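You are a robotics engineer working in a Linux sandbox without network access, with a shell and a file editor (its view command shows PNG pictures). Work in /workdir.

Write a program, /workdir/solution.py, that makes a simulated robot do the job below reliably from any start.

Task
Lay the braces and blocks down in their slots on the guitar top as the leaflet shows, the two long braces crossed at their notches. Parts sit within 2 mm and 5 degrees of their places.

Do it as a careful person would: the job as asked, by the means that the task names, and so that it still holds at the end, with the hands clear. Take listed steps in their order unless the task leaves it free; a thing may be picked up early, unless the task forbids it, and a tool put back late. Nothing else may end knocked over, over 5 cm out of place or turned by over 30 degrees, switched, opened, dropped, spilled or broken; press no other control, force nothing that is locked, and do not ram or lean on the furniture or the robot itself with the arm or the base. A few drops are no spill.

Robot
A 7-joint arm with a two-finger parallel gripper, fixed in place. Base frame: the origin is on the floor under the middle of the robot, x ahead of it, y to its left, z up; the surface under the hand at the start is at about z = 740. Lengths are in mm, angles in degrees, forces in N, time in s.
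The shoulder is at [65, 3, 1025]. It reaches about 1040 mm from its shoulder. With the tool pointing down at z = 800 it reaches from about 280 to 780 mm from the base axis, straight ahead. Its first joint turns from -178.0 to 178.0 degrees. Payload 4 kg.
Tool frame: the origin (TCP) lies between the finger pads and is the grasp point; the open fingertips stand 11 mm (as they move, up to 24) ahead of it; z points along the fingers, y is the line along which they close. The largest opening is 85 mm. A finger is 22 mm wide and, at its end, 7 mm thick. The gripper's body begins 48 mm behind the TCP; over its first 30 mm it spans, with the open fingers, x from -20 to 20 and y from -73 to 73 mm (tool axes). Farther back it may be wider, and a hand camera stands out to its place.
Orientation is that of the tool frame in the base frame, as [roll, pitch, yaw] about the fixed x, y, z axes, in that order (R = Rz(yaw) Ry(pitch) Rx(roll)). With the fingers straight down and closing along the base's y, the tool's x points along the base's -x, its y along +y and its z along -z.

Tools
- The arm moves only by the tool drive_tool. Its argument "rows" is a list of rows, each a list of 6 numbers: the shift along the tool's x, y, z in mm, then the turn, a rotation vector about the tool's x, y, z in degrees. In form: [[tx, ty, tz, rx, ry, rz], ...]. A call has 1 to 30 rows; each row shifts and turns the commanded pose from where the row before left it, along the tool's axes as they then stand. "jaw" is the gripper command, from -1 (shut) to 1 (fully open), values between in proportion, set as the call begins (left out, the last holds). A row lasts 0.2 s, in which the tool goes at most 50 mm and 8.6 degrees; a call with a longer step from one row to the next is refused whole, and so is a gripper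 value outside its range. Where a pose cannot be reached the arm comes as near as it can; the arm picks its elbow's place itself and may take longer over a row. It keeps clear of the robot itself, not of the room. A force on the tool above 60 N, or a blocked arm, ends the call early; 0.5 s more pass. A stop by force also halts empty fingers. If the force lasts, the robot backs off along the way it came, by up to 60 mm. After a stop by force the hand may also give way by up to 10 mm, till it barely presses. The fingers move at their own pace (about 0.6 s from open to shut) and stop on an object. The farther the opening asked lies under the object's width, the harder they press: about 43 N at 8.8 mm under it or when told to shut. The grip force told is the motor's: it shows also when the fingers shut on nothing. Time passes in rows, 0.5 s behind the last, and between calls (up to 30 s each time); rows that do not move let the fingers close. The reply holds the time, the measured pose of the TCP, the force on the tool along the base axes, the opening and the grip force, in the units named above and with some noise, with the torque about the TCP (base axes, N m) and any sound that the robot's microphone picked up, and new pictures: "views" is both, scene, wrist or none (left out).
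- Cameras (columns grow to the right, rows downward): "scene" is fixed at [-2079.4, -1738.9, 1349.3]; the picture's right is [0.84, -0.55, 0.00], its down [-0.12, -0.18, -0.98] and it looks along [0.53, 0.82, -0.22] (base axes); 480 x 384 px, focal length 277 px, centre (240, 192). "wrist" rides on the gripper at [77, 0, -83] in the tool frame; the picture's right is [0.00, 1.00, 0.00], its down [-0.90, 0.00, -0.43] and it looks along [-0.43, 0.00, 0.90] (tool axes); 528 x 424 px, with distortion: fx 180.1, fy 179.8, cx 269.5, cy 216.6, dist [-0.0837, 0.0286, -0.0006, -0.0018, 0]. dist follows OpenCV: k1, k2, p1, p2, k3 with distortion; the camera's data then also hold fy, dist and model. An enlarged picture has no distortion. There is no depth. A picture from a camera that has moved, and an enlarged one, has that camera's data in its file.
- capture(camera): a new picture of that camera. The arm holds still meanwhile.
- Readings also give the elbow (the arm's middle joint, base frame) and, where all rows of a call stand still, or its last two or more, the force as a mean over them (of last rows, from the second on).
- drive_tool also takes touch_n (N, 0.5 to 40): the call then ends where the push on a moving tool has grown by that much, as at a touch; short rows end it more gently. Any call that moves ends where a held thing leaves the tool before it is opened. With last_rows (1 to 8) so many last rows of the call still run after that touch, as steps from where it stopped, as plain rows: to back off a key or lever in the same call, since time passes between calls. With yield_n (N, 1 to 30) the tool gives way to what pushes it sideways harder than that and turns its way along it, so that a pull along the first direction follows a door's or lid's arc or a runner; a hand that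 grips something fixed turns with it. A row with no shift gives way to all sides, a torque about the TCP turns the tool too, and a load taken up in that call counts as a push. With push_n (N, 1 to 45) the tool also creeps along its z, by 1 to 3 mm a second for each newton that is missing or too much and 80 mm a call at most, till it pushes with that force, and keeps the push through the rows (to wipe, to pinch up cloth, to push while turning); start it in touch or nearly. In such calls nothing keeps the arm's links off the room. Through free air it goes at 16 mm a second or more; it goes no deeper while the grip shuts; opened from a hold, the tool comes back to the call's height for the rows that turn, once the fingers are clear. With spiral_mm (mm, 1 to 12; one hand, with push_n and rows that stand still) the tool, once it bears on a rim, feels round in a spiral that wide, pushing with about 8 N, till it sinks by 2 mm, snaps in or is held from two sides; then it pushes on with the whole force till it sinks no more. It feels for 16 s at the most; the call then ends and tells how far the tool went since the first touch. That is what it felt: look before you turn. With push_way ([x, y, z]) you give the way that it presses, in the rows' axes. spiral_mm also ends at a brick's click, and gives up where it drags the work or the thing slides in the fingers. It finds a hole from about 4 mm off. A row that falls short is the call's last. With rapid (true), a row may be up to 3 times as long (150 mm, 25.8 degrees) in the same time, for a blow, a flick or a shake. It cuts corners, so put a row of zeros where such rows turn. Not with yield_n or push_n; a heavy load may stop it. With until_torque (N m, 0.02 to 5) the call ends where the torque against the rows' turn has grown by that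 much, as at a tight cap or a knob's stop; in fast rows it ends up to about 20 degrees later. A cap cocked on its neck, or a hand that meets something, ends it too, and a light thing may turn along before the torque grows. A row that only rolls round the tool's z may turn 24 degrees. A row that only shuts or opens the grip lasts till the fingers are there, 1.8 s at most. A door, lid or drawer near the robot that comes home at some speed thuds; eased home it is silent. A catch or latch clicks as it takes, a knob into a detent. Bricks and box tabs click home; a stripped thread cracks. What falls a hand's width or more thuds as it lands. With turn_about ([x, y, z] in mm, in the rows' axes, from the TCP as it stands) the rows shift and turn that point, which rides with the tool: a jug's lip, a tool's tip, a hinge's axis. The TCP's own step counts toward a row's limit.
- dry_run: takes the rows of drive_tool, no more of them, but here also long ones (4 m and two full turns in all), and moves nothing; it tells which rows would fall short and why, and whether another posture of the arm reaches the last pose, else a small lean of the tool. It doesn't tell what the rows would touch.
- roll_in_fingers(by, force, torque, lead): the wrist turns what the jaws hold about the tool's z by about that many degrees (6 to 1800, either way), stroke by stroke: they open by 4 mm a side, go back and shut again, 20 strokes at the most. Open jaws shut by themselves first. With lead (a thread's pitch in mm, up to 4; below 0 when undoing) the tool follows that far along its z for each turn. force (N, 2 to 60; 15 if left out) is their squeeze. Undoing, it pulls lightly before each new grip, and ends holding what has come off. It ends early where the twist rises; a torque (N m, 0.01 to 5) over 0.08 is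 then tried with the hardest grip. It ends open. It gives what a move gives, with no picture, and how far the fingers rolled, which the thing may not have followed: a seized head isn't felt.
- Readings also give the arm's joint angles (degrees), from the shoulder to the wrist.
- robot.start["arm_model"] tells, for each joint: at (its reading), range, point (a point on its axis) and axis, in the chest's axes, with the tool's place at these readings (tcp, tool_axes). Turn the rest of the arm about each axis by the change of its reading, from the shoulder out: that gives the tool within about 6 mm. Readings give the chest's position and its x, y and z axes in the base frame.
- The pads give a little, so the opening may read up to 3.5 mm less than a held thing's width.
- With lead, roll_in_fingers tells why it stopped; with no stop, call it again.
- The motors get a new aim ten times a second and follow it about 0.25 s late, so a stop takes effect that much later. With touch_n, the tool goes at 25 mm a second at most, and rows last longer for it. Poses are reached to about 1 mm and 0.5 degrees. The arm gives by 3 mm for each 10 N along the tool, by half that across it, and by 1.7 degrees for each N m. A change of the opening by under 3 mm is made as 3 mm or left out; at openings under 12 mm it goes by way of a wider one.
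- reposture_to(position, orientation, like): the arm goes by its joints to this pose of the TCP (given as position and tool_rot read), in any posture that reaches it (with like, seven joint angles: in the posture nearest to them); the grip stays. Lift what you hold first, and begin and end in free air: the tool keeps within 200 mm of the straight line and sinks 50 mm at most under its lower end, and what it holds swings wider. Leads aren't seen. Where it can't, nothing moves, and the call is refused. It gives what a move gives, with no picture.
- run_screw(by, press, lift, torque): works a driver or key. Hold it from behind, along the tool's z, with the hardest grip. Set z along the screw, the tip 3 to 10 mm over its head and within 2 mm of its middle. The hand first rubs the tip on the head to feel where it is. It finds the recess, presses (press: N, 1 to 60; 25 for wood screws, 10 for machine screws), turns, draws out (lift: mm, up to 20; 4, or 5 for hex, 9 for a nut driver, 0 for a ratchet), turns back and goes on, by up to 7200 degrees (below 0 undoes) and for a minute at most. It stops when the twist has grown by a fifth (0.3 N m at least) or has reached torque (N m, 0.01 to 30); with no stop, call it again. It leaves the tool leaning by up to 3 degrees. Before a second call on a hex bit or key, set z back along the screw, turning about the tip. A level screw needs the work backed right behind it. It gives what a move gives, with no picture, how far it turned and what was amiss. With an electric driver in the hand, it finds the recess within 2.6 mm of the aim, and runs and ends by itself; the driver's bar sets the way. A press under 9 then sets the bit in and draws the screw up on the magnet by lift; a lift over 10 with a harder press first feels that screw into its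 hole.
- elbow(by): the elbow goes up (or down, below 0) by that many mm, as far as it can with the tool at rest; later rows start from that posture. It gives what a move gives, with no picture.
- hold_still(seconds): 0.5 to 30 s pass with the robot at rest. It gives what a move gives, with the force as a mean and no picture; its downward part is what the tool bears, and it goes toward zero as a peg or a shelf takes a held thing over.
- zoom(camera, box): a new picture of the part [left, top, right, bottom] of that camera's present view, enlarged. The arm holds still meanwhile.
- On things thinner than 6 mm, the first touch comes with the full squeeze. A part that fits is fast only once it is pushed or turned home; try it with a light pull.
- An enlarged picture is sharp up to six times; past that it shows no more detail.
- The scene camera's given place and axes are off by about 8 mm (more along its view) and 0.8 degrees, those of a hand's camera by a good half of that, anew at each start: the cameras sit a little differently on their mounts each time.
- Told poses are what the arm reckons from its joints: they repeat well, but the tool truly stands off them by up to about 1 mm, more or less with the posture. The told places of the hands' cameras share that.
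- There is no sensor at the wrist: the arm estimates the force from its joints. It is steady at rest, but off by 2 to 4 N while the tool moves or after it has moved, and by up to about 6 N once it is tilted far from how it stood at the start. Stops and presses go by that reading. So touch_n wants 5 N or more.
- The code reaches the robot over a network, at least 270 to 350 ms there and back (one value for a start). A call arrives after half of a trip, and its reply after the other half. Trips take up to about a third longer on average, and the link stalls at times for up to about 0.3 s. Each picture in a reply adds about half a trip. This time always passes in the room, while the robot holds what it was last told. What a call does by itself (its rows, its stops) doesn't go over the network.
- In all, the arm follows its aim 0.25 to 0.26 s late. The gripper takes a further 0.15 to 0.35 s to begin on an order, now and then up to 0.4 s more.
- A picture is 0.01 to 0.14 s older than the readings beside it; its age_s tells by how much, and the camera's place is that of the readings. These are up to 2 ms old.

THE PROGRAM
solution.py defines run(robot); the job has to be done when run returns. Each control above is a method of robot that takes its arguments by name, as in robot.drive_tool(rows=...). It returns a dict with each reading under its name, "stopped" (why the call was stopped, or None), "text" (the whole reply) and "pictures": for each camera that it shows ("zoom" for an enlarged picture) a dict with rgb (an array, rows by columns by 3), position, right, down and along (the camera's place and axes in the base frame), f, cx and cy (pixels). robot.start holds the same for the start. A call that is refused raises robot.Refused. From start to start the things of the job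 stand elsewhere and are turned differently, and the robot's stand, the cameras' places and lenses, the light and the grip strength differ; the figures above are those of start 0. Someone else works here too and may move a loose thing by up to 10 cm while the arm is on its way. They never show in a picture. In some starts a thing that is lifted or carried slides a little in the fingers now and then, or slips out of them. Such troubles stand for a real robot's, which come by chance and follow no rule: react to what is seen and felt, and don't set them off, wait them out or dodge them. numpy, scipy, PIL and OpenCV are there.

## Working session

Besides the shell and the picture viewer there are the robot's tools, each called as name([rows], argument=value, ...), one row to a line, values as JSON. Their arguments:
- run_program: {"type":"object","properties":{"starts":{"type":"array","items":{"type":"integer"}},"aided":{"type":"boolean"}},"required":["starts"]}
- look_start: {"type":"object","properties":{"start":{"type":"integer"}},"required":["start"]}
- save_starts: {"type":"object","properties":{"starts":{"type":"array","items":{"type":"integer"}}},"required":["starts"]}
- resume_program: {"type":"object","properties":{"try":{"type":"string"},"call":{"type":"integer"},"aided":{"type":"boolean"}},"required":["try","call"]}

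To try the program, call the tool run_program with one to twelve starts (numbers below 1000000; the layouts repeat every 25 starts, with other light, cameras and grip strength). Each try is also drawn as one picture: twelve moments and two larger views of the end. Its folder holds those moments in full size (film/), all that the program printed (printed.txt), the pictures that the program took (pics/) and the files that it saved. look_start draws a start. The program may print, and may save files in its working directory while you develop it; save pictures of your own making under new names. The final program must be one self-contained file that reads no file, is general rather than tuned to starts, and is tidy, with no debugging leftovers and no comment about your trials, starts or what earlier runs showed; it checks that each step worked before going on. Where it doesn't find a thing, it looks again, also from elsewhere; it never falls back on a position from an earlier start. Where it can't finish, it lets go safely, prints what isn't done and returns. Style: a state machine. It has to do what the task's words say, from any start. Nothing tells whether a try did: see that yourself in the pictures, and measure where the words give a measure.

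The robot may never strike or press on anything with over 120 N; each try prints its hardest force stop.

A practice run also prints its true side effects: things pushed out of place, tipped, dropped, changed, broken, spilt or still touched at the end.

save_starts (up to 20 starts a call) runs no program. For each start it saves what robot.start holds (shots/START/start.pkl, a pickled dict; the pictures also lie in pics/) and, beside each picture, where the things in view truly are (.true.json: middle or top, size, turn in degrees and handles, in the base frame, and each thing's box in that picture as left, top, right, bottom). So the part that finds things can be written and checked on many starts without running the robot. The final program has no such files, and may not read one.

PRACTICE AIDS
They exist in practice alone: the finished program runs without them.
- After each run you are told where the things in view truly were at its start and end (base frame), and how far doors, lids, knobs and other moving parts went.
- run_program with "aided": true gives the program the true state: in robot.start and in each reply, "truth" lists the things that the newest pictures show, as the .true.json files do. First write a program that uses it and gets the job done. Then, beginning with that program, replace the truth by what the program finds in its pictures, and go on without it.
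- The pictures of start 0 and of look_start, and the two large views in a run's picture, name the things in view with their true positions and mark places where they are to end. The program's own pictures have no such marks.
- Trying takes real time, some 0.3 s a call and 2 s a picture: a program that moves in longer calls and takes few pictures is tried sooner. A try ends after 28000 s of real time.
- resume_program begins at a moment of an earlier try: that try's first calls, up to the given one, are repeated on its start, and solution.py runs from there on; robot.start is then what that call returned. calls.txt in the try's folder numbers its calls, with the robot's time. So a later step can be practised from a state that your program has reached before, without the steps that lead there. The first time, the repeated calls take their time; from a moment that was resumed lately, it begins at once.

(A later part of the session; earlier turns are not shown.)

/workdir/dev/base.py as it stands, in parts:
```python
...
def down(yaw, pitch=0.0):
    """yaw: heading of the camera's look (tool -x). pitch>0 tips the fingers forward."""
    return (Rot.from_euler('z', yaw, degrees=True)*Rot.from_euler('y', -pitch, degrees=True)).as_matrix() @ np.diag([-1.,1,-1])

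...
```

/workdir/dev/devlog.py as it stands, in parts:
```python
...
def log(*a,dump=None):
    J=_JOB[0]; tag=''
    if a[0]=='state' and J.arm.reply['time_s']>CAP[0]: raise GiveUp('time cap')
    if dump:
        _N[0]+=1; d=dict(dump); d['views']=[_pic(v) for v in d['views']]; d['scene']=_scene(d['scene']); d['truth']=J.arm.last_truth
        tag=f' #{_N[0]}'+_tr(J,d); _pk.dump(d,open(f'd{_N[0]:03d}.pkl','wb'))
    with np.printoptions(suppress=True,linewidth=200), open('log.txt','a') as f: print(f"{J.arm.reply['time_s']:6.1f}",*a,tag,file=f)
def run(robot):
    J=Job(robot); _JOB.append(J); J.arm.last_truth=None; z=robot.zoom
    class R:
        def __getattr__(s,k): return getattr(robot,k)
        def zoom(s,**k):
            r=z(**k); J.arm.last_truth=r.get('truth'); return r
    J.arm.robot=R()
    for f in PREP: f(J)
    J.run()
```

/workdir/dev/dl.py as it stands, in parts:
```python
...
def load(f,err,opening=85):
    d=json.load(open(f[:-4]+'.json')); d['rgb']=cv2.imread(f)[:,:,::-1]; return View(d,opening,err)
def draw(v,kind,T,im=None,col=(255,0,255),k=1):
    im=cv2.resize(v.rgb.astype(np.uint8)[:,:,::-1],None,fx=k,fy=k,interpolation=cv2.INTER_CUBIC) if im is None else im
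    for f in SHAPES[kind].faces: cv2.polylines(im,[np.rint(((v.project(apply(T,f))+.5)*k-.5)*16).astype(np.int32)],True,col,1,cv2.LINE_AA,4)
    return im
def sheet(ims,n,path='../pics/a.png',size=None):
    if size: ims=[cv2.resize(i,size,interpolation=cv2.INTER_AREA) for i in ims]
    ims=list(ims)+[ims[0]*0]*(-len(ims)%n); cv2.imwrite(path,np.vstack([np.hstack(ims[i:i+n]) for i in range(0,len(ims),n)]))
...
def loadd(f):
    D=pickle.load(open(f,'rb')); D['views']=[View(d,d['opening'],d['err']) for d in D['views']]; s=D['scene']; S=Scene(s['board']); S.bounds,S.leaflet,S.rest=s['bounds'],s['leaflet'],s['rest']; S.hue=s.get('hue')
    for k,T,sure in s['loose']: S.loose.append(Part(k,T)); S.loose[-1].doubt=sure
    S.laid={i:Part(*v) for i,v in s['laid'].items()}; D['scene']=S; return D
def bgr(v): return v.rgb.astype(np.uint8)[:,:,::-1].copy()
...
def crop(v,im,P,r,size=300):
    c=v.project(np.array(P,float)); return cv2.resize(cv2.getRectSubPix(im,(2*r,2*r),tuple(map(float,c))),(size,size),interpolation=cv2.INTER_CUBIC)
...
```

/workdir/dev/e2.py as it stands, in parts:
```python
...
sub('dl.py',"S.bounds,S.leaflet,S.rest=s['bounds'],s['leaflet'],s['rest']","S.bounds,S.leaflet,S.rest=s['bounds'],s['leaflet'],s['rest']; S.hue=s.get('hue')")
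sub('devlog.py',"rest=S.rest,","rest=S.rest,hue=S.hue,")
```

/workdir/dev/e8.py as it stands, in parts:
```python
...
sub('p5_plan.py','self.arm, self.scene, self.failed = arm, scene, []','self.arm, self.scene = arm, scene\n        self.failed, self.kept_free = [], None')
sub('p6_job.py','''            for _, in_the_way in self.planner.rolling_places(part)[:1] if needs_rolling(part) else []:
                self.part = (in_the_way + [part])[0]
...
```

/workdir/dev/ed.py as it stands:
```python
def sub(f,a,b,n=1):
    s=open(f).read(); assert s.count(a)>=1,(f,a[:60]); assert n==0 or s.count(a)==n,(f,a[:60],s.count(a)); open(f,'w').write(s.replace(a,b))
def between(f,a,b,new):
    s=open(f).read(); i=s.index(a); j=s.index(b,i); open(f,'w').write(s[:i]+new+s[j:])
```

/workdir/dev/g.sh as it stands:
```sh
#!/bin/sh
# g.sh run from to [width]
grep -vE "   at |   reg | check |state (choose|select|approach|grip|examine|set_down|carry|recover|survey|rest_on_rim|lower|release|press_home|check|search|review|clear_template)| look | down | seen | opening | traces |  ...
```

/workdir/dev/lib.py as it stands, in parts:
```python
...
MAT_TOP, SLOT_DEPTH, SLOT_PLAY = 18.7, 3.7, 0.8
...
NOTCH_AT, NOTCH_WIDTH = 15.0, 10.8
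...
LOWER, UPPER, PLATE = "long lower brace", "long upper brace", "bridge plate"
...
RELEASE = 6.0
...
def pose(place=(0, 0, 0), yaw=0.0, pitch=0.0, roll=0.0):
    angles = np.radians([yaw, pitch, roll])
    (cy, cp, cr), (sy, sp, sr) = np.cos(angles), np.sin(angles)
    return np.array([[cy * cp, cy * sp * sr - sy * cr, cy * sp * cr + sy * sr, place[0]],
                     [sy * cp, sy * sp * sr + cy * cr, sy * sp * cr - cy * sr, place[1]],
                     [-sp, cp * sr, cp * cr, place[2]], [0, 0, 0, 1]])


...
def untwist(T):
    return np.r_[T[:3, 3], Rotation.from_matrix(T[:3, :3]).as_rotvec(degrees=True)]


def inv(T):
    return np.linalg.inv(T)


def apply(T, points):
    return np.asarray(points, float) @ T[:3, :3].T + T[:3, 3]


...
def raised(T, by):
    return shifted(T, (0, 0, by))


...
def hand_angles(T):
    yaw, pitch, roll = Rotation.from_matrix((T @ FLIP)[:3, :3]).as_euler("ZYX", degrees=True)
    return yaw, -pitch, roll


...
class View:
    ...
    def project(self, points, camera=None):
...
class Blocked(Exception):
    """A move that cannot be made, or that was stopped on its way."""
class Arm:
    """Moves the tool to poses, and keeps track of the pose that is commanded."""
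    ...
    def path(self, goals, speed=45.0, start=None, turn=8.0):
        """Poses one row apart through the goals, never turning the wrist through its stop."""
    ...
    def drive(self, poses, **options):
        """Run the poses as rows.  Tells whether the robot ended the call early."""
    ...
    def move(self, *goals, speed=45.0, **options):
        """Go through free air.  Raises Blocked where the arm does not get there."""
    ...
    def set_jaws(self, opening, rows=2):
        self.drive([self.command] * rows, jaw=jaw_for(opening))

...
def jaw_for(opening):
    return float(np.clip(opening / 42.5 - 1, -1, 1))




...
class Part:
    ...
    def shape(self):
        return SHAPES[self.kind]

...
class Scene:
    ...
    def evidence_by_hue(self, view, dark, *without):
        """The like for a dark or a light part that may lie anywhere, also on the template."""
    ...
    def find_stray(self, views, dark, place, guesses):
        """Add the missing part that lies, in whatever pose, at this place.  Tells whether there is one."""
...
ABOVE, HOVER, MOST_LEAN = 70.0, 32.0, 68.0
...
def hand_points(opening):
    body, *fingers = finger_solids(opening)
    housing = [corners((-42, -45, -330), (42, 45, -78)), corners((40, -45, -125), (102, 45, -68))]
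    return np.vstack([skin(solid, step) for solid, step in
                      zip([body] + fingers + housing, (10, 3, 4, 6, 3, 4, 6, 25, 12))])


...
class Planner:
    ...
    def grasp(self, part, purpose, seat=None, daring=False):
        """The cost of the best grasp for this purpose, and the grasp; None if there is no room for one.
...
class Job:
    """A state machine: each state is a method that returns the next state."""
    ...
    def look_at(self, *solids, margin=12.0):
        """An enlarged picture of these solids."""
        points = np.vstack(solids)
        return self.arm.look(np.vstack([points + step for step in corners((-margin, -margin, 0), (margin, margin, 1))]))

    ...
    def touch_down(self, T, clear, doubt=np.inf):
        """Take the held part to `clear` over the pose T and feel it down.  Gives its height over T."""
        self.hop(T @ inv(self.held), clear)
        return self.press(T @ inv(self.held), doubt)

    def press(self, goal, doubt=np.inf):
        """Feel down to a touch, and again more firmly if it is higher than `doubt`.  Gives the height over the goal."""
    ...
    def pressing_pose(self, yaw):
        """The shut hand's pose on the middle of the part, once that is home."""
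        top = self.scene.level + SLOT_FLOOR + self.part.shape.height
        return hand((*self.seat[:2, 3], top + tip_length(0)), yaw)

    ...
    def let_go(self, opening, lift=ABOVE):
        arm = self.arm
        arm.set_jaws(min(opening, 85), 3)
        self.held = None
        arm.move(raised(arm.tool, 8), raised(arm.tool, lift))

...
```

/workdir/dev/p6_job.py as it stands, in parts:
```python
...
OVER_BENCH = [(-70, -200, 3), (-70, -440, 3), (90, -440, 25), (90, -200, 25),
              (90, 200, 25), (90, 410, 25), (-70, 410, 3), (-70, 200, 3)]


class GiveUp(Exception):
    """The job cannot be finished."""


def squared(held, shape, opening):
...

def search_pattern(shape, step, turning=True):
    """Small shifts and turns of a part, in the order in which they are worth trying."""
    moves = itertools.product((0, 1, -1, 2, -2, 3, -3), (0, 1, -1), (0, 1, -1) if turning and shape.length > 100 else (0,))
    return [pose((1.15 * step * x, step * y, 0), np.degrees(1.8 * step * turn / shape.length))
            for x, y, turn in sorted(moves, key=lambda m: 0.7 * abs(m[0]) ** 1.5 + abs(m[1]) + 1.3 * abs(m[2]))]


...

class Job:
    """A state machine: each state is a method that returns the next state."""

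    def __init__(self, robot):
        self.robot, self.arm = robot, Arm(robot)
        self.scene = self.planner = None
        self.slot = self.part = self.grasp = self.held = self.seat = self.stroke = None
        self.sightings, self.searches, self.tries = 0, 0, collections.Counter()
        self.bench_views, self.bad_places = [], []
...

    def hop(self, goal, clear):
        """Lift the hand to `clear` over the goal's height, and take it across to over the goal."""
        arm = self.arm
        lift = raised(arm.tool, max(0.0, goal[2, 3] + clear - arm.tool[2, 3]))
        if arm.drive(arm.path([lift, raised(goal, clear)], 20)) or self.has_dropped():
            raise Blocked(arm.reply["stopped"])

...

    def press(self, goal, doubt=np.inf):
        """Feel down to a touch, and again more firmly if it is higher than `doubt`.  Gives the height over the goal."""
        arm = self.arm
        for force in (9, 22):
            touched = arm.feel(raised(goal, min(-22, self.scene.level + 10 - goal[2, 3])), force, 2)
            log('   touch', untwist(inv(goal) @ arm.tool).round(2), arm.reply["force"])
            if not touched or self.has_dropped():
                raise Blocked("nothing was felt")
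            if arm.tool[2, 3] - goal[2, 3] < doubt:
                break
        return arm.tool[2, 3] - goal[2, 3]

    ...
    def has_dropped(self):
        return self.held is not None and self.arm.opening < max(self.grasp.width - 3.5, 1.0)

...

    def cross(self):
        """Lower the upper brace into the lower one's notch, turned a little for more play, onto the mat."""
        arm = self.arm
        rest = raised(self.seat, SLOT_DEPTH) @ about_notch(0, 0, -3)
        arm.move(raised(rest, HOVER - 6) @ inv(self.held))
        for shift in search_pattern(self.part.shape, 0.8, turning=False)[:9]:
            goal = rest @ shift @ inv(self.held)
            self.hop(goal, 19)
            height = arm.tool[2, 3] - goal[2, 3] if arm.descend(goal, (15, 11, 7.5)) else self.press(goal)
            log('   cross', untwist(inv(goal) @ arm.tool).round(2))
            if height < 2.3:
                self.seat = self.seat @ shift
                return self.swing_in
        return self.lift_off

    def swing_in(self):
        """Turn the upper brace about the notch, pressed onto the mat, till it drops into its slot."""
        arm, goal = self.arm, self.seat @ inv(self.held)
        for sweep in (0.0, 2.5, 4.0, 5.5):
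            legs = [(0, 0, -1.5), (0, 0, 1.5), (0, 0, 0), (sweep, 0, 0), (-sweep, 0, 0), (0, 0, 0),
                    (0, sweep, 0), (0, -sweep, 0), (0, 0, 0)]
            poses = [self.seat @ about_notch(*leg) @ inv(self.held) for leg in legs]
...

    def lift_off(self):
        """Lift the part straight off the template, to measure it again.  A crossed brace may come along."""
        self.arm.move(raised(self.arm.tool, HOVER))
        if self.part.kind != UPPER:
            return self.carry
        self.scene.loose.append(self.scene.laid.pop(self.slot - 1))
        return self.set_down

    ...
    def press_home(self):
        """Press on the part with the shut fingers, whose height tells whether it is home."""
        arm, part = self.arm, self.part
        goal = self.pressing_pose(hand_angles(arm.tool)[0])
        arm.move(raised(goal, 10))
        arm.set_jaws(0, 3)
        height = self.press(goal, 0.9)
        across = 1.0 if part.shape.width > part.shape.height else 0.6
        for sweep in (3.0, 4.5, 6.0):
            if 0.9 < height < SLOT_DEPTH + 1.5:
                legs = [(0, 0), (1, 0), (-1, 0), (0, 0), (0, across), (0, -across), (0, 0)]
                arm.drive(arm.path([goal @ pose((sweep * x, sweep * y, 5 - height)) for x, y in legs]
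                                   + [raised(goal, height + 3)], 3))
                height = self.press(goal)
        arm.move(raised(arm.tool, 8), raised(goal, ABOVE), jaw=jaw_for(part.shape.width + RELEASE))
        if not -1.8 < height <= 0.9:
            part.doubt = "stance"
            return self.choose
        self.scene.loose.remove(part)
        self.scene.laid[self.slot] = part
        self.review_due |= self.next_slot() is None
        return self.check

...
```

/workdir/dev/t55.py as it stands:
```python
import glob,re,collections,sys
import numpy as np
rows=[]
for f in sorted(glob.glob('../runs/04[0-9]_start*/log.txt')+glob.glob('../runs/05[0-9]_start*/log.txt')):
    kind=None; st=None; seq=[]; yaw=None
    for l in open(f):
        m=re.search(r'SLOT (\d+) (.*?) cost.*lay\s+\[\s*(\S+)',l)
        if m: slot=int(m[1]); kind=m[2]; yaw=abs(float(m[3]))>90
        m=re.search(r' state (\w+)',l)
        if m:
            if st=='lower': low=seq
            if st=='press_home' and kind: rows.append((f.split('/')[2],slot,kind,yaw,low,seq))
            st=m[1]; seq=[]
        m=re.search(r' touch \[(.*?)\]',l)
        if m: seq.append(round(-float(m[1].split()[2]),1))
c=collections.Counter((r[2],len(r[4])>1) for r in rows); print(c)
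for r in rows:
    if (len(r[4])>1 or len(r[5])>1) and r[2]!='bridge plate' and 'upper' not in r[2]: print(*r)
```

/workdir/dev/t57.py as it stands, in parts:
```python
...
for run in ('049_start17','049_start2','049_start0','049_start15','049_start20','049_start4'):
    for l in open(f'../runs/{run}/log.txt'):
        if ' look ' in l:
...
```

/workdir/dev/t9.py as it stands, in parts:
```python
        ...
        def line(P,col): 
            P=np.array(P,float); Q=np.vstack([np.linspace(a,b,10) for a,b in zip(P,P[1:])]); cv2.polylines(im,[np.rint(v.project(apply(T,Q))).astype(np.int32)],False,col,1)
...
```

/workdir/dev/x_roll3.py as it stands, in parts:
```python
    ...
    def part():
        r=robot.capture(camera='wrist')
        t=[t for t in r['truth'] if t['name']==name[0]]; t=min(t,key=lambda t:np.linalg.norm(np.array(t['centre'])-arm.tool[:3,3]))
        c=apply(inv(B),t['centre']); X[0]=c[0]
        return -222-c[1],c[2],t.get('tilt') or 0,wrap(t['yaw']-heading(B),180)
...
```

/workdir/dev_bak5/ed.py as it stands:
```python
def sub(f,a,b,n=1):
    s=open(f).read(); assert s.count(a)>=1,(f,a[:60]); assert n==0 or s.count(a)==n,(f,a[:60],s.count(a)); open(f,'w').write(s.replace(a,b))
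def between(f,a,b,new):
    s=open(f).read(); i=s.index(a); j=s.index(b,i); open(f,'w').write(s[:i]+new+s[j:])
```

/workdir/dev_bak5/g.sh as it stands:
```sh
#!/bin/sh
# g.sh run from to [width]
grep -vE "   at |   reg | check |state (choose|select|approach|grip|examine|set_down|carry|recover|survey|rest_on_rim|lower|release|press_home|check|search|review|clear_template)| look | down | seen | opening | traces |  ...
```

```bash
cd /workdir/dev; for s in 13 4; do echo == $s; ./h.sh 049_start$s 60 2000 | sed 's/ ih #[0-9]* \[[^]]*\]\( -\?[0-9]* tilt [01]\)\?//g' | grep -v '^[0-9]* SLOT.*|lower [-0-9.]* |home [-0-9.]* ok$' | cut -c1-260; done
```

```text
== 13
69 found 16 [] #1
461 SLOT 10 tone bar cost 0.2 [20, 8, 0, 0] lay [0. -0. 0] look 1.0 #42 grip 8.0 |rim -0.3 |lower 0.2 |home 0.1 ok |make_room look 1.0 #46 grip 8.0 |set_down -1.1
526 SLOT 11 tone bar cost 0.3 [20, 8, 0, 0] lay [-0. -0. 0] look 1.0 #47 grip 8.0 |rim -0.3 |lower 0.4 |home 0.2 ok |read_notch
567 notch [0.66 0.11 0.14 0.04] #51
567 SLOT 12 long lower brace cost 1.2 [21, 9, 0, 0] lay [-180. -0. 0] look 1.0 #52 grip 9.3 |rim -0.4 |lower 0.5 |home 0.1 ok |read_notch
607 notch [0.05 0.04 0.02 0.56] #56
607 SLOT 13 long upper brace cost 2.1 [21, 9, 0, 0] lay [-0. -0. -0] look 1.0 #57 grip 9.0 |cross 2.7
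641 cross [0.53 0.54 -2.71 -0.3 -0.3 -0.05] 2.9
648 cross [0.41 0.04 -2.91 0. 0.1 -0.05] 1.5
655 cross [1.25 0.84 -1.51 0. 0.1 -0.05] |swing_in 1.6 -2.4 |home 3.6 3.6 3.5 3.4 3.4 round #60 strays 393 [long , 7141, 0.99, long 
716 clear long lower brace [-11. -8. 18. -0. 0. 48] [21. 9. 0. 0] |home 3.3 3.3 3.6 3.4 3.4 round #61 strays 411 [long , 6851, 0.99, long 
772 clear long lower brace [-11. -8. 18. 0. 0. 48] [21. 9. 0. 0] look 1.0 #62 grip 9.0 |set_down -0.8
805 examined [long lower brace, [0, 0, 1], [-3, -3, -0]] #63 |review ok ok ok ok ok ok ok ok ok ok ok ok check [0.25 2.01 0.32] 0.5 wrong 805 1740 slot 12 |inspect check [0.5 0.1 0.1] 0.57 wrong 0 514 slot 12 round #66 strays 1299 [long , 9098, 0.96, long
858 clear long lower brace [7. -8. 19. 25. 57. 122] [30. 18. 0. 0] look 1.0 #67 grip 17.6 |set_down 4.0
901 examined [long lower brace, [0, -1, -0], [4, -3, -0]] #68 |review ok ok ok ok ok ok ok ok ok ok ok ok |read_notch
934 notch [0.17 0.07 0.17 0.72] #70 |stand_up |push look 0.99 #71 0.2 round #72 strays 5978 [long , 21265, 0.98, lon
972 clear long lower brace [115. -211. 12. -1. 3. 180] [22. 10. 0. 0] look 1.0 #73 grip 9.0 |set_down -1.2
1002 examined [long lower brace, [0, 0, 1], [-3, -2, -0]] #74 |review ok ok ok ok ok ok ok ok ok ok ok ok |read_notch
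1033 notch [0.09 0.49 0.13 0.11] #76
1033 SLOT 12 long lower brace cost 1.4 [21, 9, 0, 0] lay [0. 0. -0] look 1.0 #77 grip 9.0 |rim -0.1 |lower 2.7 -2.2 |home 2.1 2.1 0.2 ok
1084 SLOT 13 long upper brace cost 0.2 [21, 9, 0, 0] lay [-0. 0. 0] look 1.0 #81 grip 9.3 |cross -0.3
1111 cross [0.74 -0.02 0.3 0.1 -0.1 0.12] |swing_in -0.2 |home 0.2 ok
1187 SLOT 15 neck block cost 0.1 [40, 28, 0, 0] lay [180. 0. 0] look 0.99 #91 grip 28.2 |rim -0.1 |lower 0.3 |home -0.0 ok |review ok ok ok ok ok ok ok ok ok ok ok ok ok ok ok ok |finish
== 4
66 found 16 [] #1 |make_room look 1.0 #2 grip 0.0
104 examined [short brace, [0, 0, 1], [-84, 32, -0]] #3 |make_room look 1.0 #4 grip 16.3 |set_down -0.9
251 SLOT 3 short brace cost 0.3 [19, 7, 0, 0] lay [180. -0. 0] look 0.99 #18 grip 6.8 |rim -0.1 |lower 3.2 1.3 1.3 0.8 |home 2.6 2.7 2.9 2.6 2.6 round #21 strays 393 [short, 1002, 0.9, short,
341 clear short brace [-52. 99. 17. -4. -4. -91] [19. 7. 0. 0] look 1.0 #22 grip 7.2 |set_down -2.5
374 examined [short brace, [0, 0, 1], [1, 1, -0]] #23 |review ok ok ok
398 SLOT 3 short brace cost 0.3 [19, 7, 0, 0] lay [0. -0. -0] look 1.0 #25 grip 6.8 |rim -0.2 |lower 3.3 3.2 0.1 |home 0.3 ok
482 SLOT 5 short brace cost 0.4 [19, 7, 0, 0] lay [0. -0. 0] look 0.99 #33 grip 6.8 |rim 0.2 |lower 3.1 2.9 -0.1 |home 0.4 ok
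565 SLOT 7 short brace cost 5.8 [12, 7, 6, 0] lay [-0. 6. 0] look 0.97 #41 grip 6.8 |rim 0.1 |lower 3.6 0.6 |home 2.8 2.7 0.6 ok
690 SLOT 10 tone bar cost 0.6 [20, 8, 0, 0] lay [180. -0. -0] look 1.0 #53 grip 7.9 |rim -0.2 |lower 1.3 -0.1 |home 0.2 ok |make_room look 1.0 #57 grip 7.9 |set_down -0.5
759 SLOT 11 tone bar cost 1.6 [20, 8, -6, 0] lay [180. -6. 0] look 1.0 #58 grip 7.9 |rim 1.1 |lower 1.5 -0.9 |home 0.2 ok |read_notch
802 notch [0. 0.69 0.05 0.05] #62
802 SLOT 12 long lower brace cost 4.8 [21, 9, 0, 0] lay [180. -0. -0] look 1.0 #63 grip 9.2 |rim 0.1 |lower -0.2 |home 0.4 ok |read_notch
852 notch [0.07 0.06 0.69 0.03] #67
852 SLOT 13 long upper brace cost 2.7 [21, 9, 0, 0] lay [-180. 0. -0] look 1.0 #68 grip 8.8 |cross -0.3
878 cross [-0.58 -0.15 0.33 0.1 0.3 -0.39] |swing_in -0.1 |home 0.4 ok
934 SLOT 15 neck block cost 1.8 [40, 28, 12, 0] lay [-180. 12. -0] look 0.99 #76 grip 28.1 |rim -0.4 |lower 0.3 |home 0.3 ok |review ok ok ok ok ok ok ok ok ok ok ok ok ok ok ok ok |finish
```

```bash
cd /workdir/dev; cat res.py; cat hook_drop.py | head -40; python3 - <<'E'
from dl import *
for s in range(25):
    R=pickle.load(open(f'../shots/{s}/start.pkl','rb'))
    class Rb: start=R
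    print(s,round(Arm(Rb).camera_ahead,1),end='; ')
E
```

```text
"""res.py RUN DUMP TIME [extra]: solution.py that goes on from this dump's scene; prints the call to resume at."""
import sys,pickle,re,os,numpy as np
run,n,t=sys.argv[1],int(sys.argv[2]),float(sys.argv[3])
os.system('sh mk.sh')
D=pickle.load(open(f'../runs/{run}/d{n:03d}.pkl','rb')); s=D['scene']; err=pickle.load(open(f'../runs/{run}/d001.pkl','rb'))['views'][0]['err']
open('../solution.py','a').write(f'''
def _prep(J):
    s=_pk.loads({pickle.dumps(s)!r}); S=Scene(s['board']); S.bounds,S.leaflet,S.rest,S.hue=s['bounds'],s['leaflet'],s['rest'],s['hue']
    S.loose=[Part(*p) for p in s['loose']]; S.laid={{i:Part(*v) for i,v in s['laid'].items()}}
    J.scene=S; J.arm.mount_error=np.array({err.tolist()}); J.planner=Planner(J.arm,S); J.find_template=J.choose
    J.tries["parts were not found where they had been seen"]=1
    if 'wrist' not in J.robot.start.get('pictures',{{}}): J.robot.start['pictures']=J.robot.capture(camera='wrist')['pictures']
PREP.append(_prep)
'''+sys.stdin.read())
L=[l for l in open(f'../runs/{run}/calls.txt')]
for l in L:
    m=re.findall(r'[\d.]+',l)
    if len(m)>1 and abs(float(m[1])-t)<0.3: print(l[:100].strip())

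# ---- drop hook
_carry=Job.carry; _DROPPED=set(); _RNG=[]
def carry(self):
    arm,part=self.arm,self.part
    if not _RNG: _RNG.append(np.random.default_rng(int(abs(self.scene.board[0,3]*1000))%100000)); _RNG.append(DROP_SLOTS(_RNG[0]))
    rng=_RNG[0]
    if self.slot in _DROPPED or self.slot not in _RNG[1]: return _carry(self)
    _DROPPED.add(self.slot); mode=rng.choice(['travel','travel','hover','low'])
    laying=self.planner.laying(part,self.held,self.seat_of(self.slot),self.grasp.width)
    if laying is None: return _carry(self)
    goal=self.planner.hover(part,self.held,laying[1]); jaw=jaw_for(self.grasp.width+8)
    if mode=='travel':
        poses=arm.path(self.planner.route(goal,part,apply(self.held,part.shape.points[::3])))
        over=[i for i,T in enumerate(poses) if self.scene.on_board((T@self.held)[:3,3])]
        i=max(1,min(rng.choice(over)-3,len(poses)-4)); arm.drive(poses[:i]); arm.drive(poses[i:i+4],jaw=jaw)
    else:
        self.travel(goal)
        if mode=='low': arm.move(raised(laying[1],rng.uniform(6,12)+(9 if part.kind==UPPER else 0))@pose((*rng.uniform(-3,3,2),0))@inv(self.held))
        arm.drive([arm.command]*3,jaw=jaw)
    arm.move(raised(arm.tool,50)); arm.set_jaws(0,3)
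    log('HOOK',self.slot,mode)
    raise Blocked('hook')
Job.carry=carry
_choose=Job.choose
def choose(self):
    if STOP_AT in self.scene.laid: return None
    return _choose(self)
Job.choose=choose
0 -0.0; 1 0.0; 2 0.2; 3 -0.2; 4 1.2; 5 -0.1; 6 -0.1; 7 0.2; 8 0.3; 9 0.1; 10 -0.0; 11 0.2; 12 0.0; 13 0.3; 14 0.2; 15 -0.3; 16 3.5; 17 -0.1; 18 -0.1; 19 0.4; 20 0.2; 21 0.1; 22 -0.5; 23 0.2; 24 -0.2; 
```

```bash
cd /workdir/dev; python3 - <<'E'
from ed import *
sub('devlog.py',"def run(robot):\n    J=Job(robot)","def run(robot):\n    if 'wrist' not in robot.start.get('pictures',{}): robot.start['pictures']=robot.capture(camera='wrist')['pictures']\n    J=Job(robot)")
E
cat > hook_tilt.py <<'E'

_OFF=iter([1.6,-1.6,1.6,-1.6])
def snap(self,tag):
    arm=self.arm; seat=self.seat
    v=self.look_at(apply(seat,self.part.shape.corners),margin=10)
    log('SNAP',tag,untwist(inv(seat)@arm.tool)[:3].round(2),arm.reply['force'],dump=dict(views=[v],scene=self.scene,seat=seat))
def lower(self):
    arm=self.arm; o=next(_OFF); sg=np.sign(self.held[0,0])
    T=self.seat@pose((o*sg,0,0))
    h=self.touch_down(T,SLOT_DEPTH+1.5); snap(self,f'light {o} {h:.1f}')
    if self.slot<5: h=self.press(T@inv(self.held),-9); snap(self,f'firm {h:.1f}')
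    self.part.pose = arm.tool @ self.held
    self.let_go(self.grasp.width + RELEASE, 15 + self.part.shape.height / 2); snap(self,'released')
    goal = self.pressing_pose(hand_angles(arm.tool)[0])
    arm.move(raised(goal, 10)); arm.set_jaws(0, 3)
    h=self.press(goal); snap(self,f'pressed {h:.1f}')
    for x in (0,5,-5,8,-8,0):
        arm.drive(arm.path([goal@pose((x,0,3-h))],3)+[goal@pose((x,0,3-h))]); snap(self,f'leg {x}')
    arm.move(raised(goal,h+3)); h=self.press(goal); snap(self,f'pressed {h:.1f}')
    arm.move(raised(arm.tool, 8), raised(goal, ABOVE), jaw=jaw_for(13))
    self.scene.loose.remove(self.part); self.scene.laid[self.slot]=self.part
    return self.choose if self.slot<6 else None
Job.lower=lower
E
python3 res.py 049_start19 23 367.3 < hook_tilt.py; grep -n "#23" ../runs/049_start19/log.txt
```

```text
183 367.2 s zoom
166: 366.9    seen  #23
```

resume_program(try="049_start19", call=183, aided=true)

```text
start 19: the program ran to its end; ended at 772 s after 235 calls; force stops 0; side effects: none; picture: runs/052_start19/film.png
truly, at the start (base frame, mm): long lower brace middle [202.0, 626.0, 748.0], turned 41.0 degrees; long upper brace middle [610.0, 239.0, 748.0], turned 54.0 degrees; thick brace middle [187.0, 673.0, 749.0], turned 45.0 degrees; tone bar middle [576.0, 27.0, 747.0], turned 69.0 degrees; tone bar middle [611.0, 454.0, 747.0], turned -50.0 degrees; short brace middle [557.0, 79.0, 745.0], turned 42.0 degrees; short brace middle [488.0, 187.0, 745.0], turned 40.0 degrees; short brace middle [671.0, 206.0, 745.0], turned 46.0 degrees; neck block middle [733.0, 192.0, 760.0], turned 139.0 degrees; tail block middle [644.0, 130.0, 760.0], turned 41.0 degrees; square cleat middle [714.0, 94.0, 743.0], turned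 48.0 degrees
truly, at the end (base frame, mm): long lower brace middle [202.0, 626.0, 748.0], turned 41.0 degrees; long upper brace middle [610.0, 239.0, 748.0], turned 54.0 degrees; thick brace middle [187.0, 673.0, 749.0], turned 45.0 degrees; tone bar middle [576.0, 27.0, 747.0], turned 69.0 degrees; tone bar middle [611.0, 454.0, 747.0], turned -50.0 degrees; short brace middle [258.0, 450.0, 760.0], turned 135.0 degrees; short brace middle [333.0, 522.0, 762.0], turned 135.0 degrees; short brace middle [333.0, 349.0, 760.0], turned 3.0 degrees; short brace middle [433.0, 442.0, 763.0], turned 87.0 degrees; flat strip middle [254.0, 528.0, 759.0], turned 45.0 degrees; neck block middle [733.0, 192.0, 760.0], turned 139.0 degrees; tail block middle [644.0, 130.0, 760.0], turned 41.0 degrees; bridge plate middle [412.0, 371.0, 757.0], turned 45.0 degrees; square cleat middle [440.0, 255.0, 758.0], turned 0.0 degrees; bracing leaflet middle [558.0, 697.0, 873.0], turned -44.0 degrees
```

```bash
cd /workdir/dev; grep SNAP ../runs/052_start19/log.txt | cut -c1-110; cat > t58.py <<'E'
from dl import *
import sys
run=sys.argv[1]; ims=[]
for l in open(f'../runs/{run}/log.txt'):
    if 'SNAP' in l:
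        n=int(l.split('#')[1].split()[0]); D=loadd(f'../runs/{run}/d{n:03d}.pkl'); v=D['views'][0]; seat=D['seat']
        sg=np.sign(v.tool[:3,0]@seat[:3,0]); F=seat@pose(yaw=0 if sg>0 else 180)
        g=np.stack(np.meshgrid(np.arange(32,10,-0.1),np.arange(-6.5,6.5,0.1),indexing='ij'),-1)
        px=v.project(apply(F,np.dstack([g[...,0],-g[...,1],np.full(g.shape[:2],SLOT_DEPTH)]))).astype(np.float32)
        im=cv2.remap(bgr(v),px,None,cv2.INTER_CUBIC); cv2.line(im,(0,82),(20,82),(255,0,255),1)
        cv2.putText(im,' '.join(l.split('SNAP')[1].split('[')[0].split()),(2,14),0,0.45,(255,255,255),1); ims.append(im)
sheet(ims,11)
E
python3 t58.py 052_start19
```

```text
 395.8 SNAP light 1.6 0.0 [-0.26  0.16 28.6 ] [-0.9, -0.1, 0.0]  #4
 400.7 SNAP firm -0.1 [-0.15 -0.06 28.36] [-0.9, 0.1, 0.8]  #5
 404.4 SNAP released [ 0.64  1.52 49.15] [-1.0, 0.9, -1.0]  #6
 410.7 SNAP pressed 0.3 [-0.06 -0.64 35.24] [-1.3, 0.9, 0.7]  #7
 413.2 SNAP leg 0 [ 0.   -0.9  35.29] [-0.6, 0.9, 5.3]  #8
 415.6 SNAP leg 5 [ 4.09 -0.63 35.41] [0.6, -0.6, 4.4]  #9
 418.4 SNAP leg -5 [-3.31 -0.8  35.23] [-2.0, 1.4, 4.2]  #10
 421.4 SNAP leg 8 [ 6.82 -0.91 35.4 ] [0.7, -1.5, 4.1]  #11
 424.6 SNAP leg -8 [-5.38 -0.81 35.48] [-2.9, 1.3, 4.8]  #12
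 427.2 SNAP leg 0 [-1.03 -0.84 35.39] [-0.5, -1.3, 5.1]  #13
 430.9 SNAP pressed 0.1 [ 0.62  0.15 35.44] [0.0, 0.4, -0.7]  #14
 460.8 SNAP light -1.6 1.9 [-2.25  0.4  31.85] [-0.2, 1.1, -0.3]  #18
 466.4 SNAP firm -1.5 [-1.71  0.32 28.63] [-1.3, 0.4, 0.9]  #19
 470.0 SNAP released [-3.17  1.47 48.1 ] [-1.0, -0.5, -0.2]  #20
 476.4 SNAP pressed 2.4 [ 0.29 -0.47 37.96] [-1.2, -0.1, 0.4]  #21
 478.8 SNAP leg 0 [ 0.13 -0.07 37.89] [-2.0, 0.2, 4.3]  #22
 481.2 SNAP leg 5 [ 3.22 -0.66 37.44] [1.0, -1.6, 4.4]  #23
 484.1 SNAP leg -5 [-0.94 -0.41 37.75] [-4.4, 2.9, 5.7]  #24
 487.2 SNAP leg 8 [ 6.68 -0.18 37.14] [0.9, -0.1, 4.3]  #25
 490.4 SNAP leg -8 [-5.72 -0.53 37.91] [-3.1, 1.5, 5.3]  #26
 493.1 SNAP leg 0 [-1.67 -0.98 37.62] [0.2, -0.8, 5.6]  #27
 497.1 SNAP pressed 2.5 [-0.22 -0.35 37.92] [-1.3, -0.6, -0.9]  #28
 526.3 SNAP light 1.6 2.8 [ 2.19  0.65 31.33] [-0.6, 0.3, -1.4]  #32
 529.9 SNAP released [ 2.2   0.4  52.19] [0.1, 1.5, -1.0]  #33
 535.9 SNAP pressed 2.7 [ 0.29 -0.48 37.78] [-1.3, -0.3, -0.6]  #34
 538.3 SNAP leg 0 [ 0.14 -0.49 37.41] [-1.8, -1.4, 4.7]  #35
 540.7 SNAP leg 5 [ 3.61  0.57 37.98] [-5.7, -1.6, 7.4]  #36
 543.6 SNAP leg -5 [-3.24  0.63 37.25] [0.9, 0.3, 4.0]  #37
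 546.6 SNAP leg 8 [ 7.77  1.15 38.06] [-4.1, 1.1, 7.2]  #38
 549.8 SNAP leg -8 [-6.53  0.26 35.41] [0.5, 0.0, 1.8]  #39
 552.4 SNAP leg 0 [-0.02  0.37 35.39] [-3.0, -0.5, 2.0]  #40
 556.3 SNAP pressed 0.1 [ 0.87  0.02 35.4 ] [0.1, 0.6, -0.7]  #41
 738.4 SNAP light -1.6 1.0 [-4.08 -0.12 32.06] [-0.4, 0.2, 0.7]  #53
 742.0 SNAP released [-6.22  0.12 52.57] [-0.3, 0.5, -1.0]  #54
 748.9 SNAP pressed 2.6 [ 1.27 -0.43 37.82] [-0.8, 1.1, 0.9]  #55
 751.2 SNAP leg 0 [ 0.68  0.12 37.79] [-1.0, 2.6, 3.8]  #56
 753.6 SNAP leg 5 [ 3.89 -0.13 37.67] [-0.4, -1.0, 4.3]  #57
 756.5 SNAP leg -5 [-3.63  0.36 37.98] [0.0, 2.0, 4.9]  #58
 759.5 SNAP leg 8 [ 6.63 -0.38 37.15] [-0.8, -0.4, 4.0]  #59
 762.7 SNAP leg -8 [-6.51  0.34 38.27] [0.1, 2.5, 3.4]  #60
 765.3 SNAP leg 0 [-0.95 -0.06 37.86] [-0.7, -0.6, 5.3]  #61
 769.4 SNAP pressed 2.6 [-0.02  0.58 37.8 ] [-0.4, -0.5, 0.9]  #62
```

View /workdir/pics/a.png

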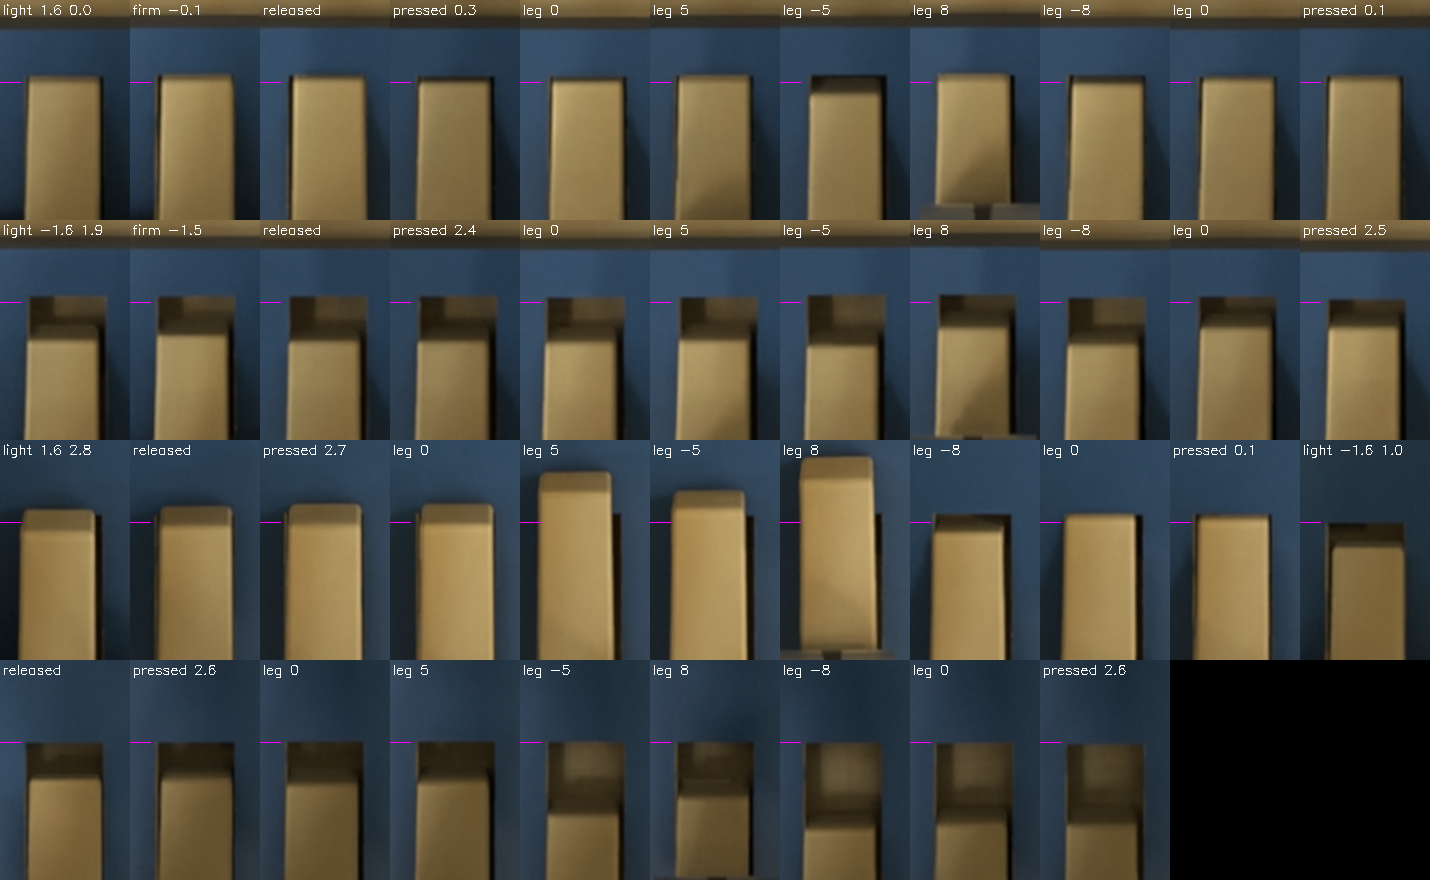

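```bash
cd /workdir/dev; cp -r /workdir/dev /workdir/dev_bak6; cat ed.py; python3 - <<'E'
from ed import *
f='p6_job.py'
between(f,'def search_pattern(shape','class Job:','')
sub(f,'''              (90, 200, 25), (90, 410, 25), (-70, 410, 3), (-70, 200, 3)]
''','''              (90, 200, 25), (90, 410, 25), (-70, 410, 3), (-70, 200, 3)]
# Ways to slide a part that does not drop into its slot: along, across, and its ends round.
SLIDES = [[], [(3, 0, 0), (-3, 0, 0)], [(3, 1.3, 0), (-3, 1.3, 0), (-3, -1.3, 0), (3, -1.3, 0)],
          [(0, 0, 3.5), (0, 0, -3.5), (0, 0, 0), (0, 3, 0), (0, -3, 0)],
          [(4.5, 2.2, 1.2), (-4.5, 2.2, -1.2), (-4.5, 0, 1.2), (4.5, 0, -1.2), (4.5, -2.2, 1.2), (-4.5, -2.2, -1.2)]]
PRELOAD = 2.2
''')
between(f,'    def hop(self, goal, clear):','    def press(self, goal','''    def hop(self, T, clear):
        """Lift the held part to `clear` over the pose T, and take it across to there."""
        arm, goal = self.arm, raised(T, clear) @ inv(self.held)
        self.steer(arm.path([raised(arm.tool, max(0.0, goal[2, 3] - arm.tool[2, 3])), goal], 20))

    def steer(self, poses):
        if self.arm.drive(poses) or self.has_dropped():
            raise Blocked(self.arm.reply["stopped"])

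    def touch_down(self, T, clear, doubt=np.inf):
        """Take the held part to `clear` over the pose T and feel it down.  Gives its height over T."""
        self.hop(T, clear)
        return self.press(T @ inv(self.held), doubt)

    def sink(self, T, ledge):
        """Aim the held part a little under a ledge that high over T, and slide it about till it gets past."""
        arm, low, length = self.arm, raised(T, ledge - PRELOAD), self.part.shape.length
        goal, rate = low @ inv(self.held), np.degrees(2 / max(length, 100))
        for legs in SLIDES:
            goals = [low @ pose((along, across, 0), rate * turn) @ inv(self.held) for along, across, turn in legs]
            self.steer(arm.path(goals + [goal], 1.0 if legs else 2.0, turn=rate) + [goal])
            log('   sink', round(ledge, 1), len(legs), untwist(inv(T @ inv(self.held)) @ arm.tool).round(2), arm.reply["force"])
            if arm.tool[2, 3] < goal[2, 3] + PRELOAD - 1:
                return True
        return False

''')
between(f,'    def cross(self):','    def lift_off(self):','''    def cross(self):
        """Lower the upper brace into the lower one's notch, turned a little for more play."""
        height = self.part.shape.height
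        turned = self.seat @ pose((NOTCH_AT, 0, 0), -3) @ pose((-NOTCH_AT, 0, 0))
        self.arm.move(raised(turned, HOVER - 6) @ inv(self.held))
        self.arm.move(raised(turned, height + 3) @ inv(self.held))
        return self.lower if self.sink(turned, height) and self.sink(turned, height / 2) else self.lift_off

    def lower(self):
        """Work the part into its slot: past the rim, then with both ends, as far as the fingers let it."""
        fingertips = apply(inv(self.held), hand_points(round(self.grasp.width)))[:, 2].min()
        lowest = max(0.0, SLOT_DEPTH - fingertips)
        if lowest > 1.2:
            self.touch_down(self.seat, SLOT_DEPTH + 1.5)
            return self.release
        if self.part.kind != UPPER:
            self.hop(self.seat, SLOT_DEPTH + 1.5)
        home = self.sink(self.seat, SLOT_DEPTH) and self.sink(self.seat, lowest + SLOT_DEPTH / 2)
        return self.release if home else self.lift_off

''')
sub(f,'''        for sweep in (3.0, 4.5, 6.0):''','''        for sweep in (4.0, 7.0):''')
sub(f,"sweep * y, 5 - height))","sweep * y, height - 4))") if False else None
E
grep -n "5 - height" p6_job.py
```

```text
def sub(f,a,b,n=1):
    s=open(f).read(); assert s.count(a)>=1,(f,a[:60]); assert n==0 or s.count(a)==n,(f,a[:60],s.count(a)); open(f,'w').write(s.replace(a,b))
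def between(f,a,b,new):
    s=open(f).read(); i=s.index(a); j=s.index(b,i); open(f,'w').write(s[:i]+new+s[j:])
519:                arm.drive(arm.path([goal @ pose((sweep * x, sweep * y, 5 - height)) for x, y in legs]
```

```bash
cd /workdir/dev; sed -e "s/04\[0-9\]_start/0[2-4][0-9]_start/" -e "s/^c=collections.*//" -e "s/if (len(r\[4\])>1 or len(r\[5\])>1) and r\[2\]!='bridge plate' and 'upper' not in r\[2\]: print(\*r)/if r[2]=='bridge plate': print(r[0][:3],r[4],r[5],end='; ')/" t55.py > t59.py; python3 t59.py; cat > t60.py <<'E'
from dl import *
import sys
run=sys.argv[1]; ims=[]
for n in sys.argv[2:]:
    D=loadd(f'../runs/{run}/d{int(n):03d}.pkl'); S=D['scene']; P=D['place']
    print(n,P.round(),[(t['name'][:5],t['centre'],t['yaw'],t.get('tilt')) for t in D['truth'] if np.linalg.norm(np.array(t['centre'])-P)<45])
    k=len(S.loose); S.find_stray(D['views'],D['dark'],P,D['guesses'])
    for v in D['views']:
        _,unk,wood,bare=S.evidence_by_hue(v,D['dark'],*S.loose[k:]); im=bgr(v); im[unk]=im[unk]*0.65
        for p in S.loose[k:]: draw(v,p.kind,p.pose,im)
        ims.append(crop(v,im,P,int(v.focal[0]*50/np.linalg.norm(P-v.eye)),330))
sheet(ims,4)
E
python3 t60.py 049_start12 36 38 76
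```

```text
023 [2.1] [-0.3]; 023 [3.9] [0.4]; 023 [2.5] [0.2]; 023 [2.8] [0.2]; 023 [3.0] [-0.1]; 023 [2.7] [0.0]; 023 [3.6] [0.1]; 025 [3.1] [0.1]; 025 [3.1] [0.0]; 026 [2.9] [-0.1]; 026 [2.4] [0.0]; 026 [3.6] [0.3]; 026 [2.4] [0.1]; 026 [2.6] [-0.4]; 026 [2.6] [0.0]; 026 [3.1] [0.0]; 026 [2.7] [-0.0]; 026 [3.1] [2.3, 0.3]; 028 [2.5] [0.2]; 030 [2.6] [-0.3]; 030 [2.2] [0.1]; 030 [3.1] [0.3]; 030 [3.1] [2.4, 2.4, 2.4, 2.2]; 030 [2.2] [-0.1]; 030 [3.4] [-0.1]; 030 [3.1] [-0.1]; 030 [1.8] [-0.2]; 049 [2.3] [-0.1]; 049 [2.8] [-0.1]; 049 [3.0] [0.2]; 049 [1.9] [-0.1]; 049 [2.8] [0.3]; 049 [3.0] [-0.2]; 049 [2.6] [0.3]; 049 [2.2] [0.0]; 049 [2.5] [0.3]; 049 [2.6] [0.2]; 049 [3.1] [0.1]; 049 [3.0] [0.3]; 36 [267. 527. 761.] [('short', [263.0, 524.0, 761.0], 135.0, 61)]
   strays 301 [('short', 387, np.float64(0.64)), ('short', 241, np.float64(0.6)), ('short', 207, np.float64(0.46)), ('short', 199, np.float64(0.47))]
38 [262. 524. 754.] [('short', [263.0, 524.0, 761.0], 135.0, 61)]
   strays 367 [('short', 484, np.float64(0.62)), ('short', 255, np.float64(0.45)), ('short', 278, np.float64(0.55)), ('short', 244, np.float64(0.45))]
76 [265. 540. 761.] [('short', [266.0, 544.0, 762.0], 155.0, 90), ('short', [264.0, 529.0, 762.0], 134.0, 90)]
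   strays 3695 [('short', 1193, np.float64(0.45)), ('short', 1322, np.float64(0.45)), ('short', 935, np.float64(0.45)), ('short', 764, np.float64(0.37))]
```

View /workdir/pics/a.png

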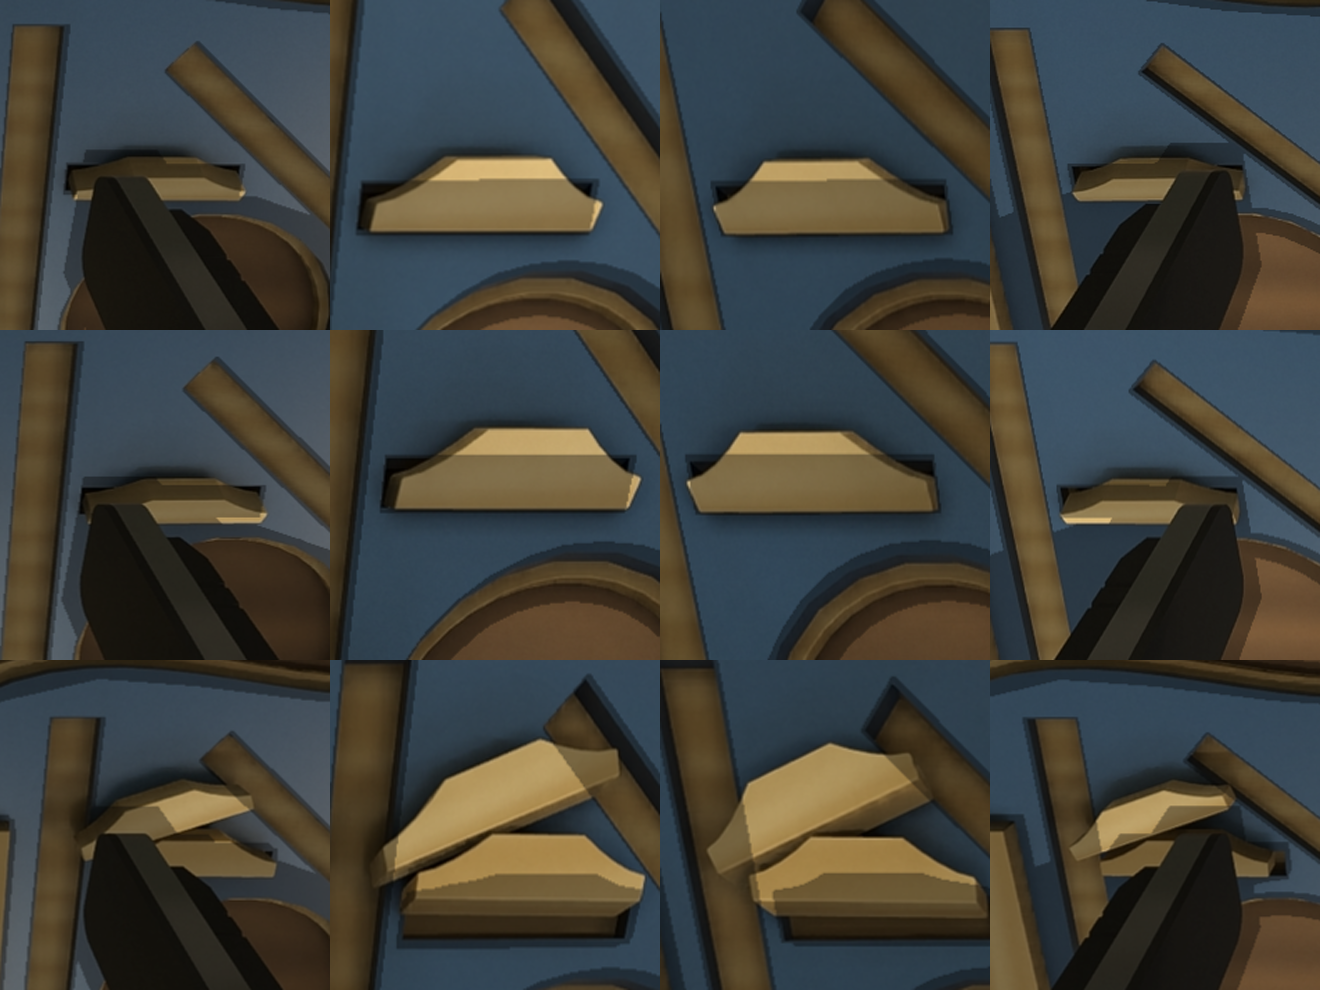

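```bash
cd /workdir/dev; cat > t61.py <<'E'
from dl import *
import sys
run=sys.argv[1]; ims=[]
for n in sys.argv[2:]:
    D=loadd(f'../runs/{run}/d{int(n):03d}.pkl'); S=D['scene']; P=D['place']; print('hue',S.hue)
    fits=[]; j=S.judge
    def judge(*a,**k):
        r=j(*a,**k); fits.append((a[1],*r)); return r
    S.judge=judge; k=len(S.loose); S.find_stray(D['views'],D['dark'],P,D['guesses']); del S.loose[k:]
    best=max(fits[-4:],key=lambda f:f[2])
    for v in D['views']:
        _,unk,wood,bare=S.evidence_by_hue(v,D['dark']); im=bgr(v); im[bare]=im[bare]*0.5+(0,60,0); im[wood]=im[wood]*0.5+(0,0,120)
        draw(v,best[0],best[1],im,(255,255,255))
        ims.append(crop(v,im,P,int(v.focal[0]*50/np.linalg.norm(P-v.eye)),330))
sheet(ims,4)
E
python3 t61.py 049_start12 36 76
```

```text
hue 0.49954984
   strays 301 [('short', 387, np.float64(0.64)), ('short', 241, np.float64(0.6)), ('short', 207, np.float64(0.46)), ('short', 199, np.float64(0.47))]
hue 0.49954984
   strays 3695 [('short', 1193, np.float64(0.45)), ('short', 1322, np.float64(0.45)), ('short', 935, np.float64(0.45)), ('short', 764, np.float64(0.37))]
```

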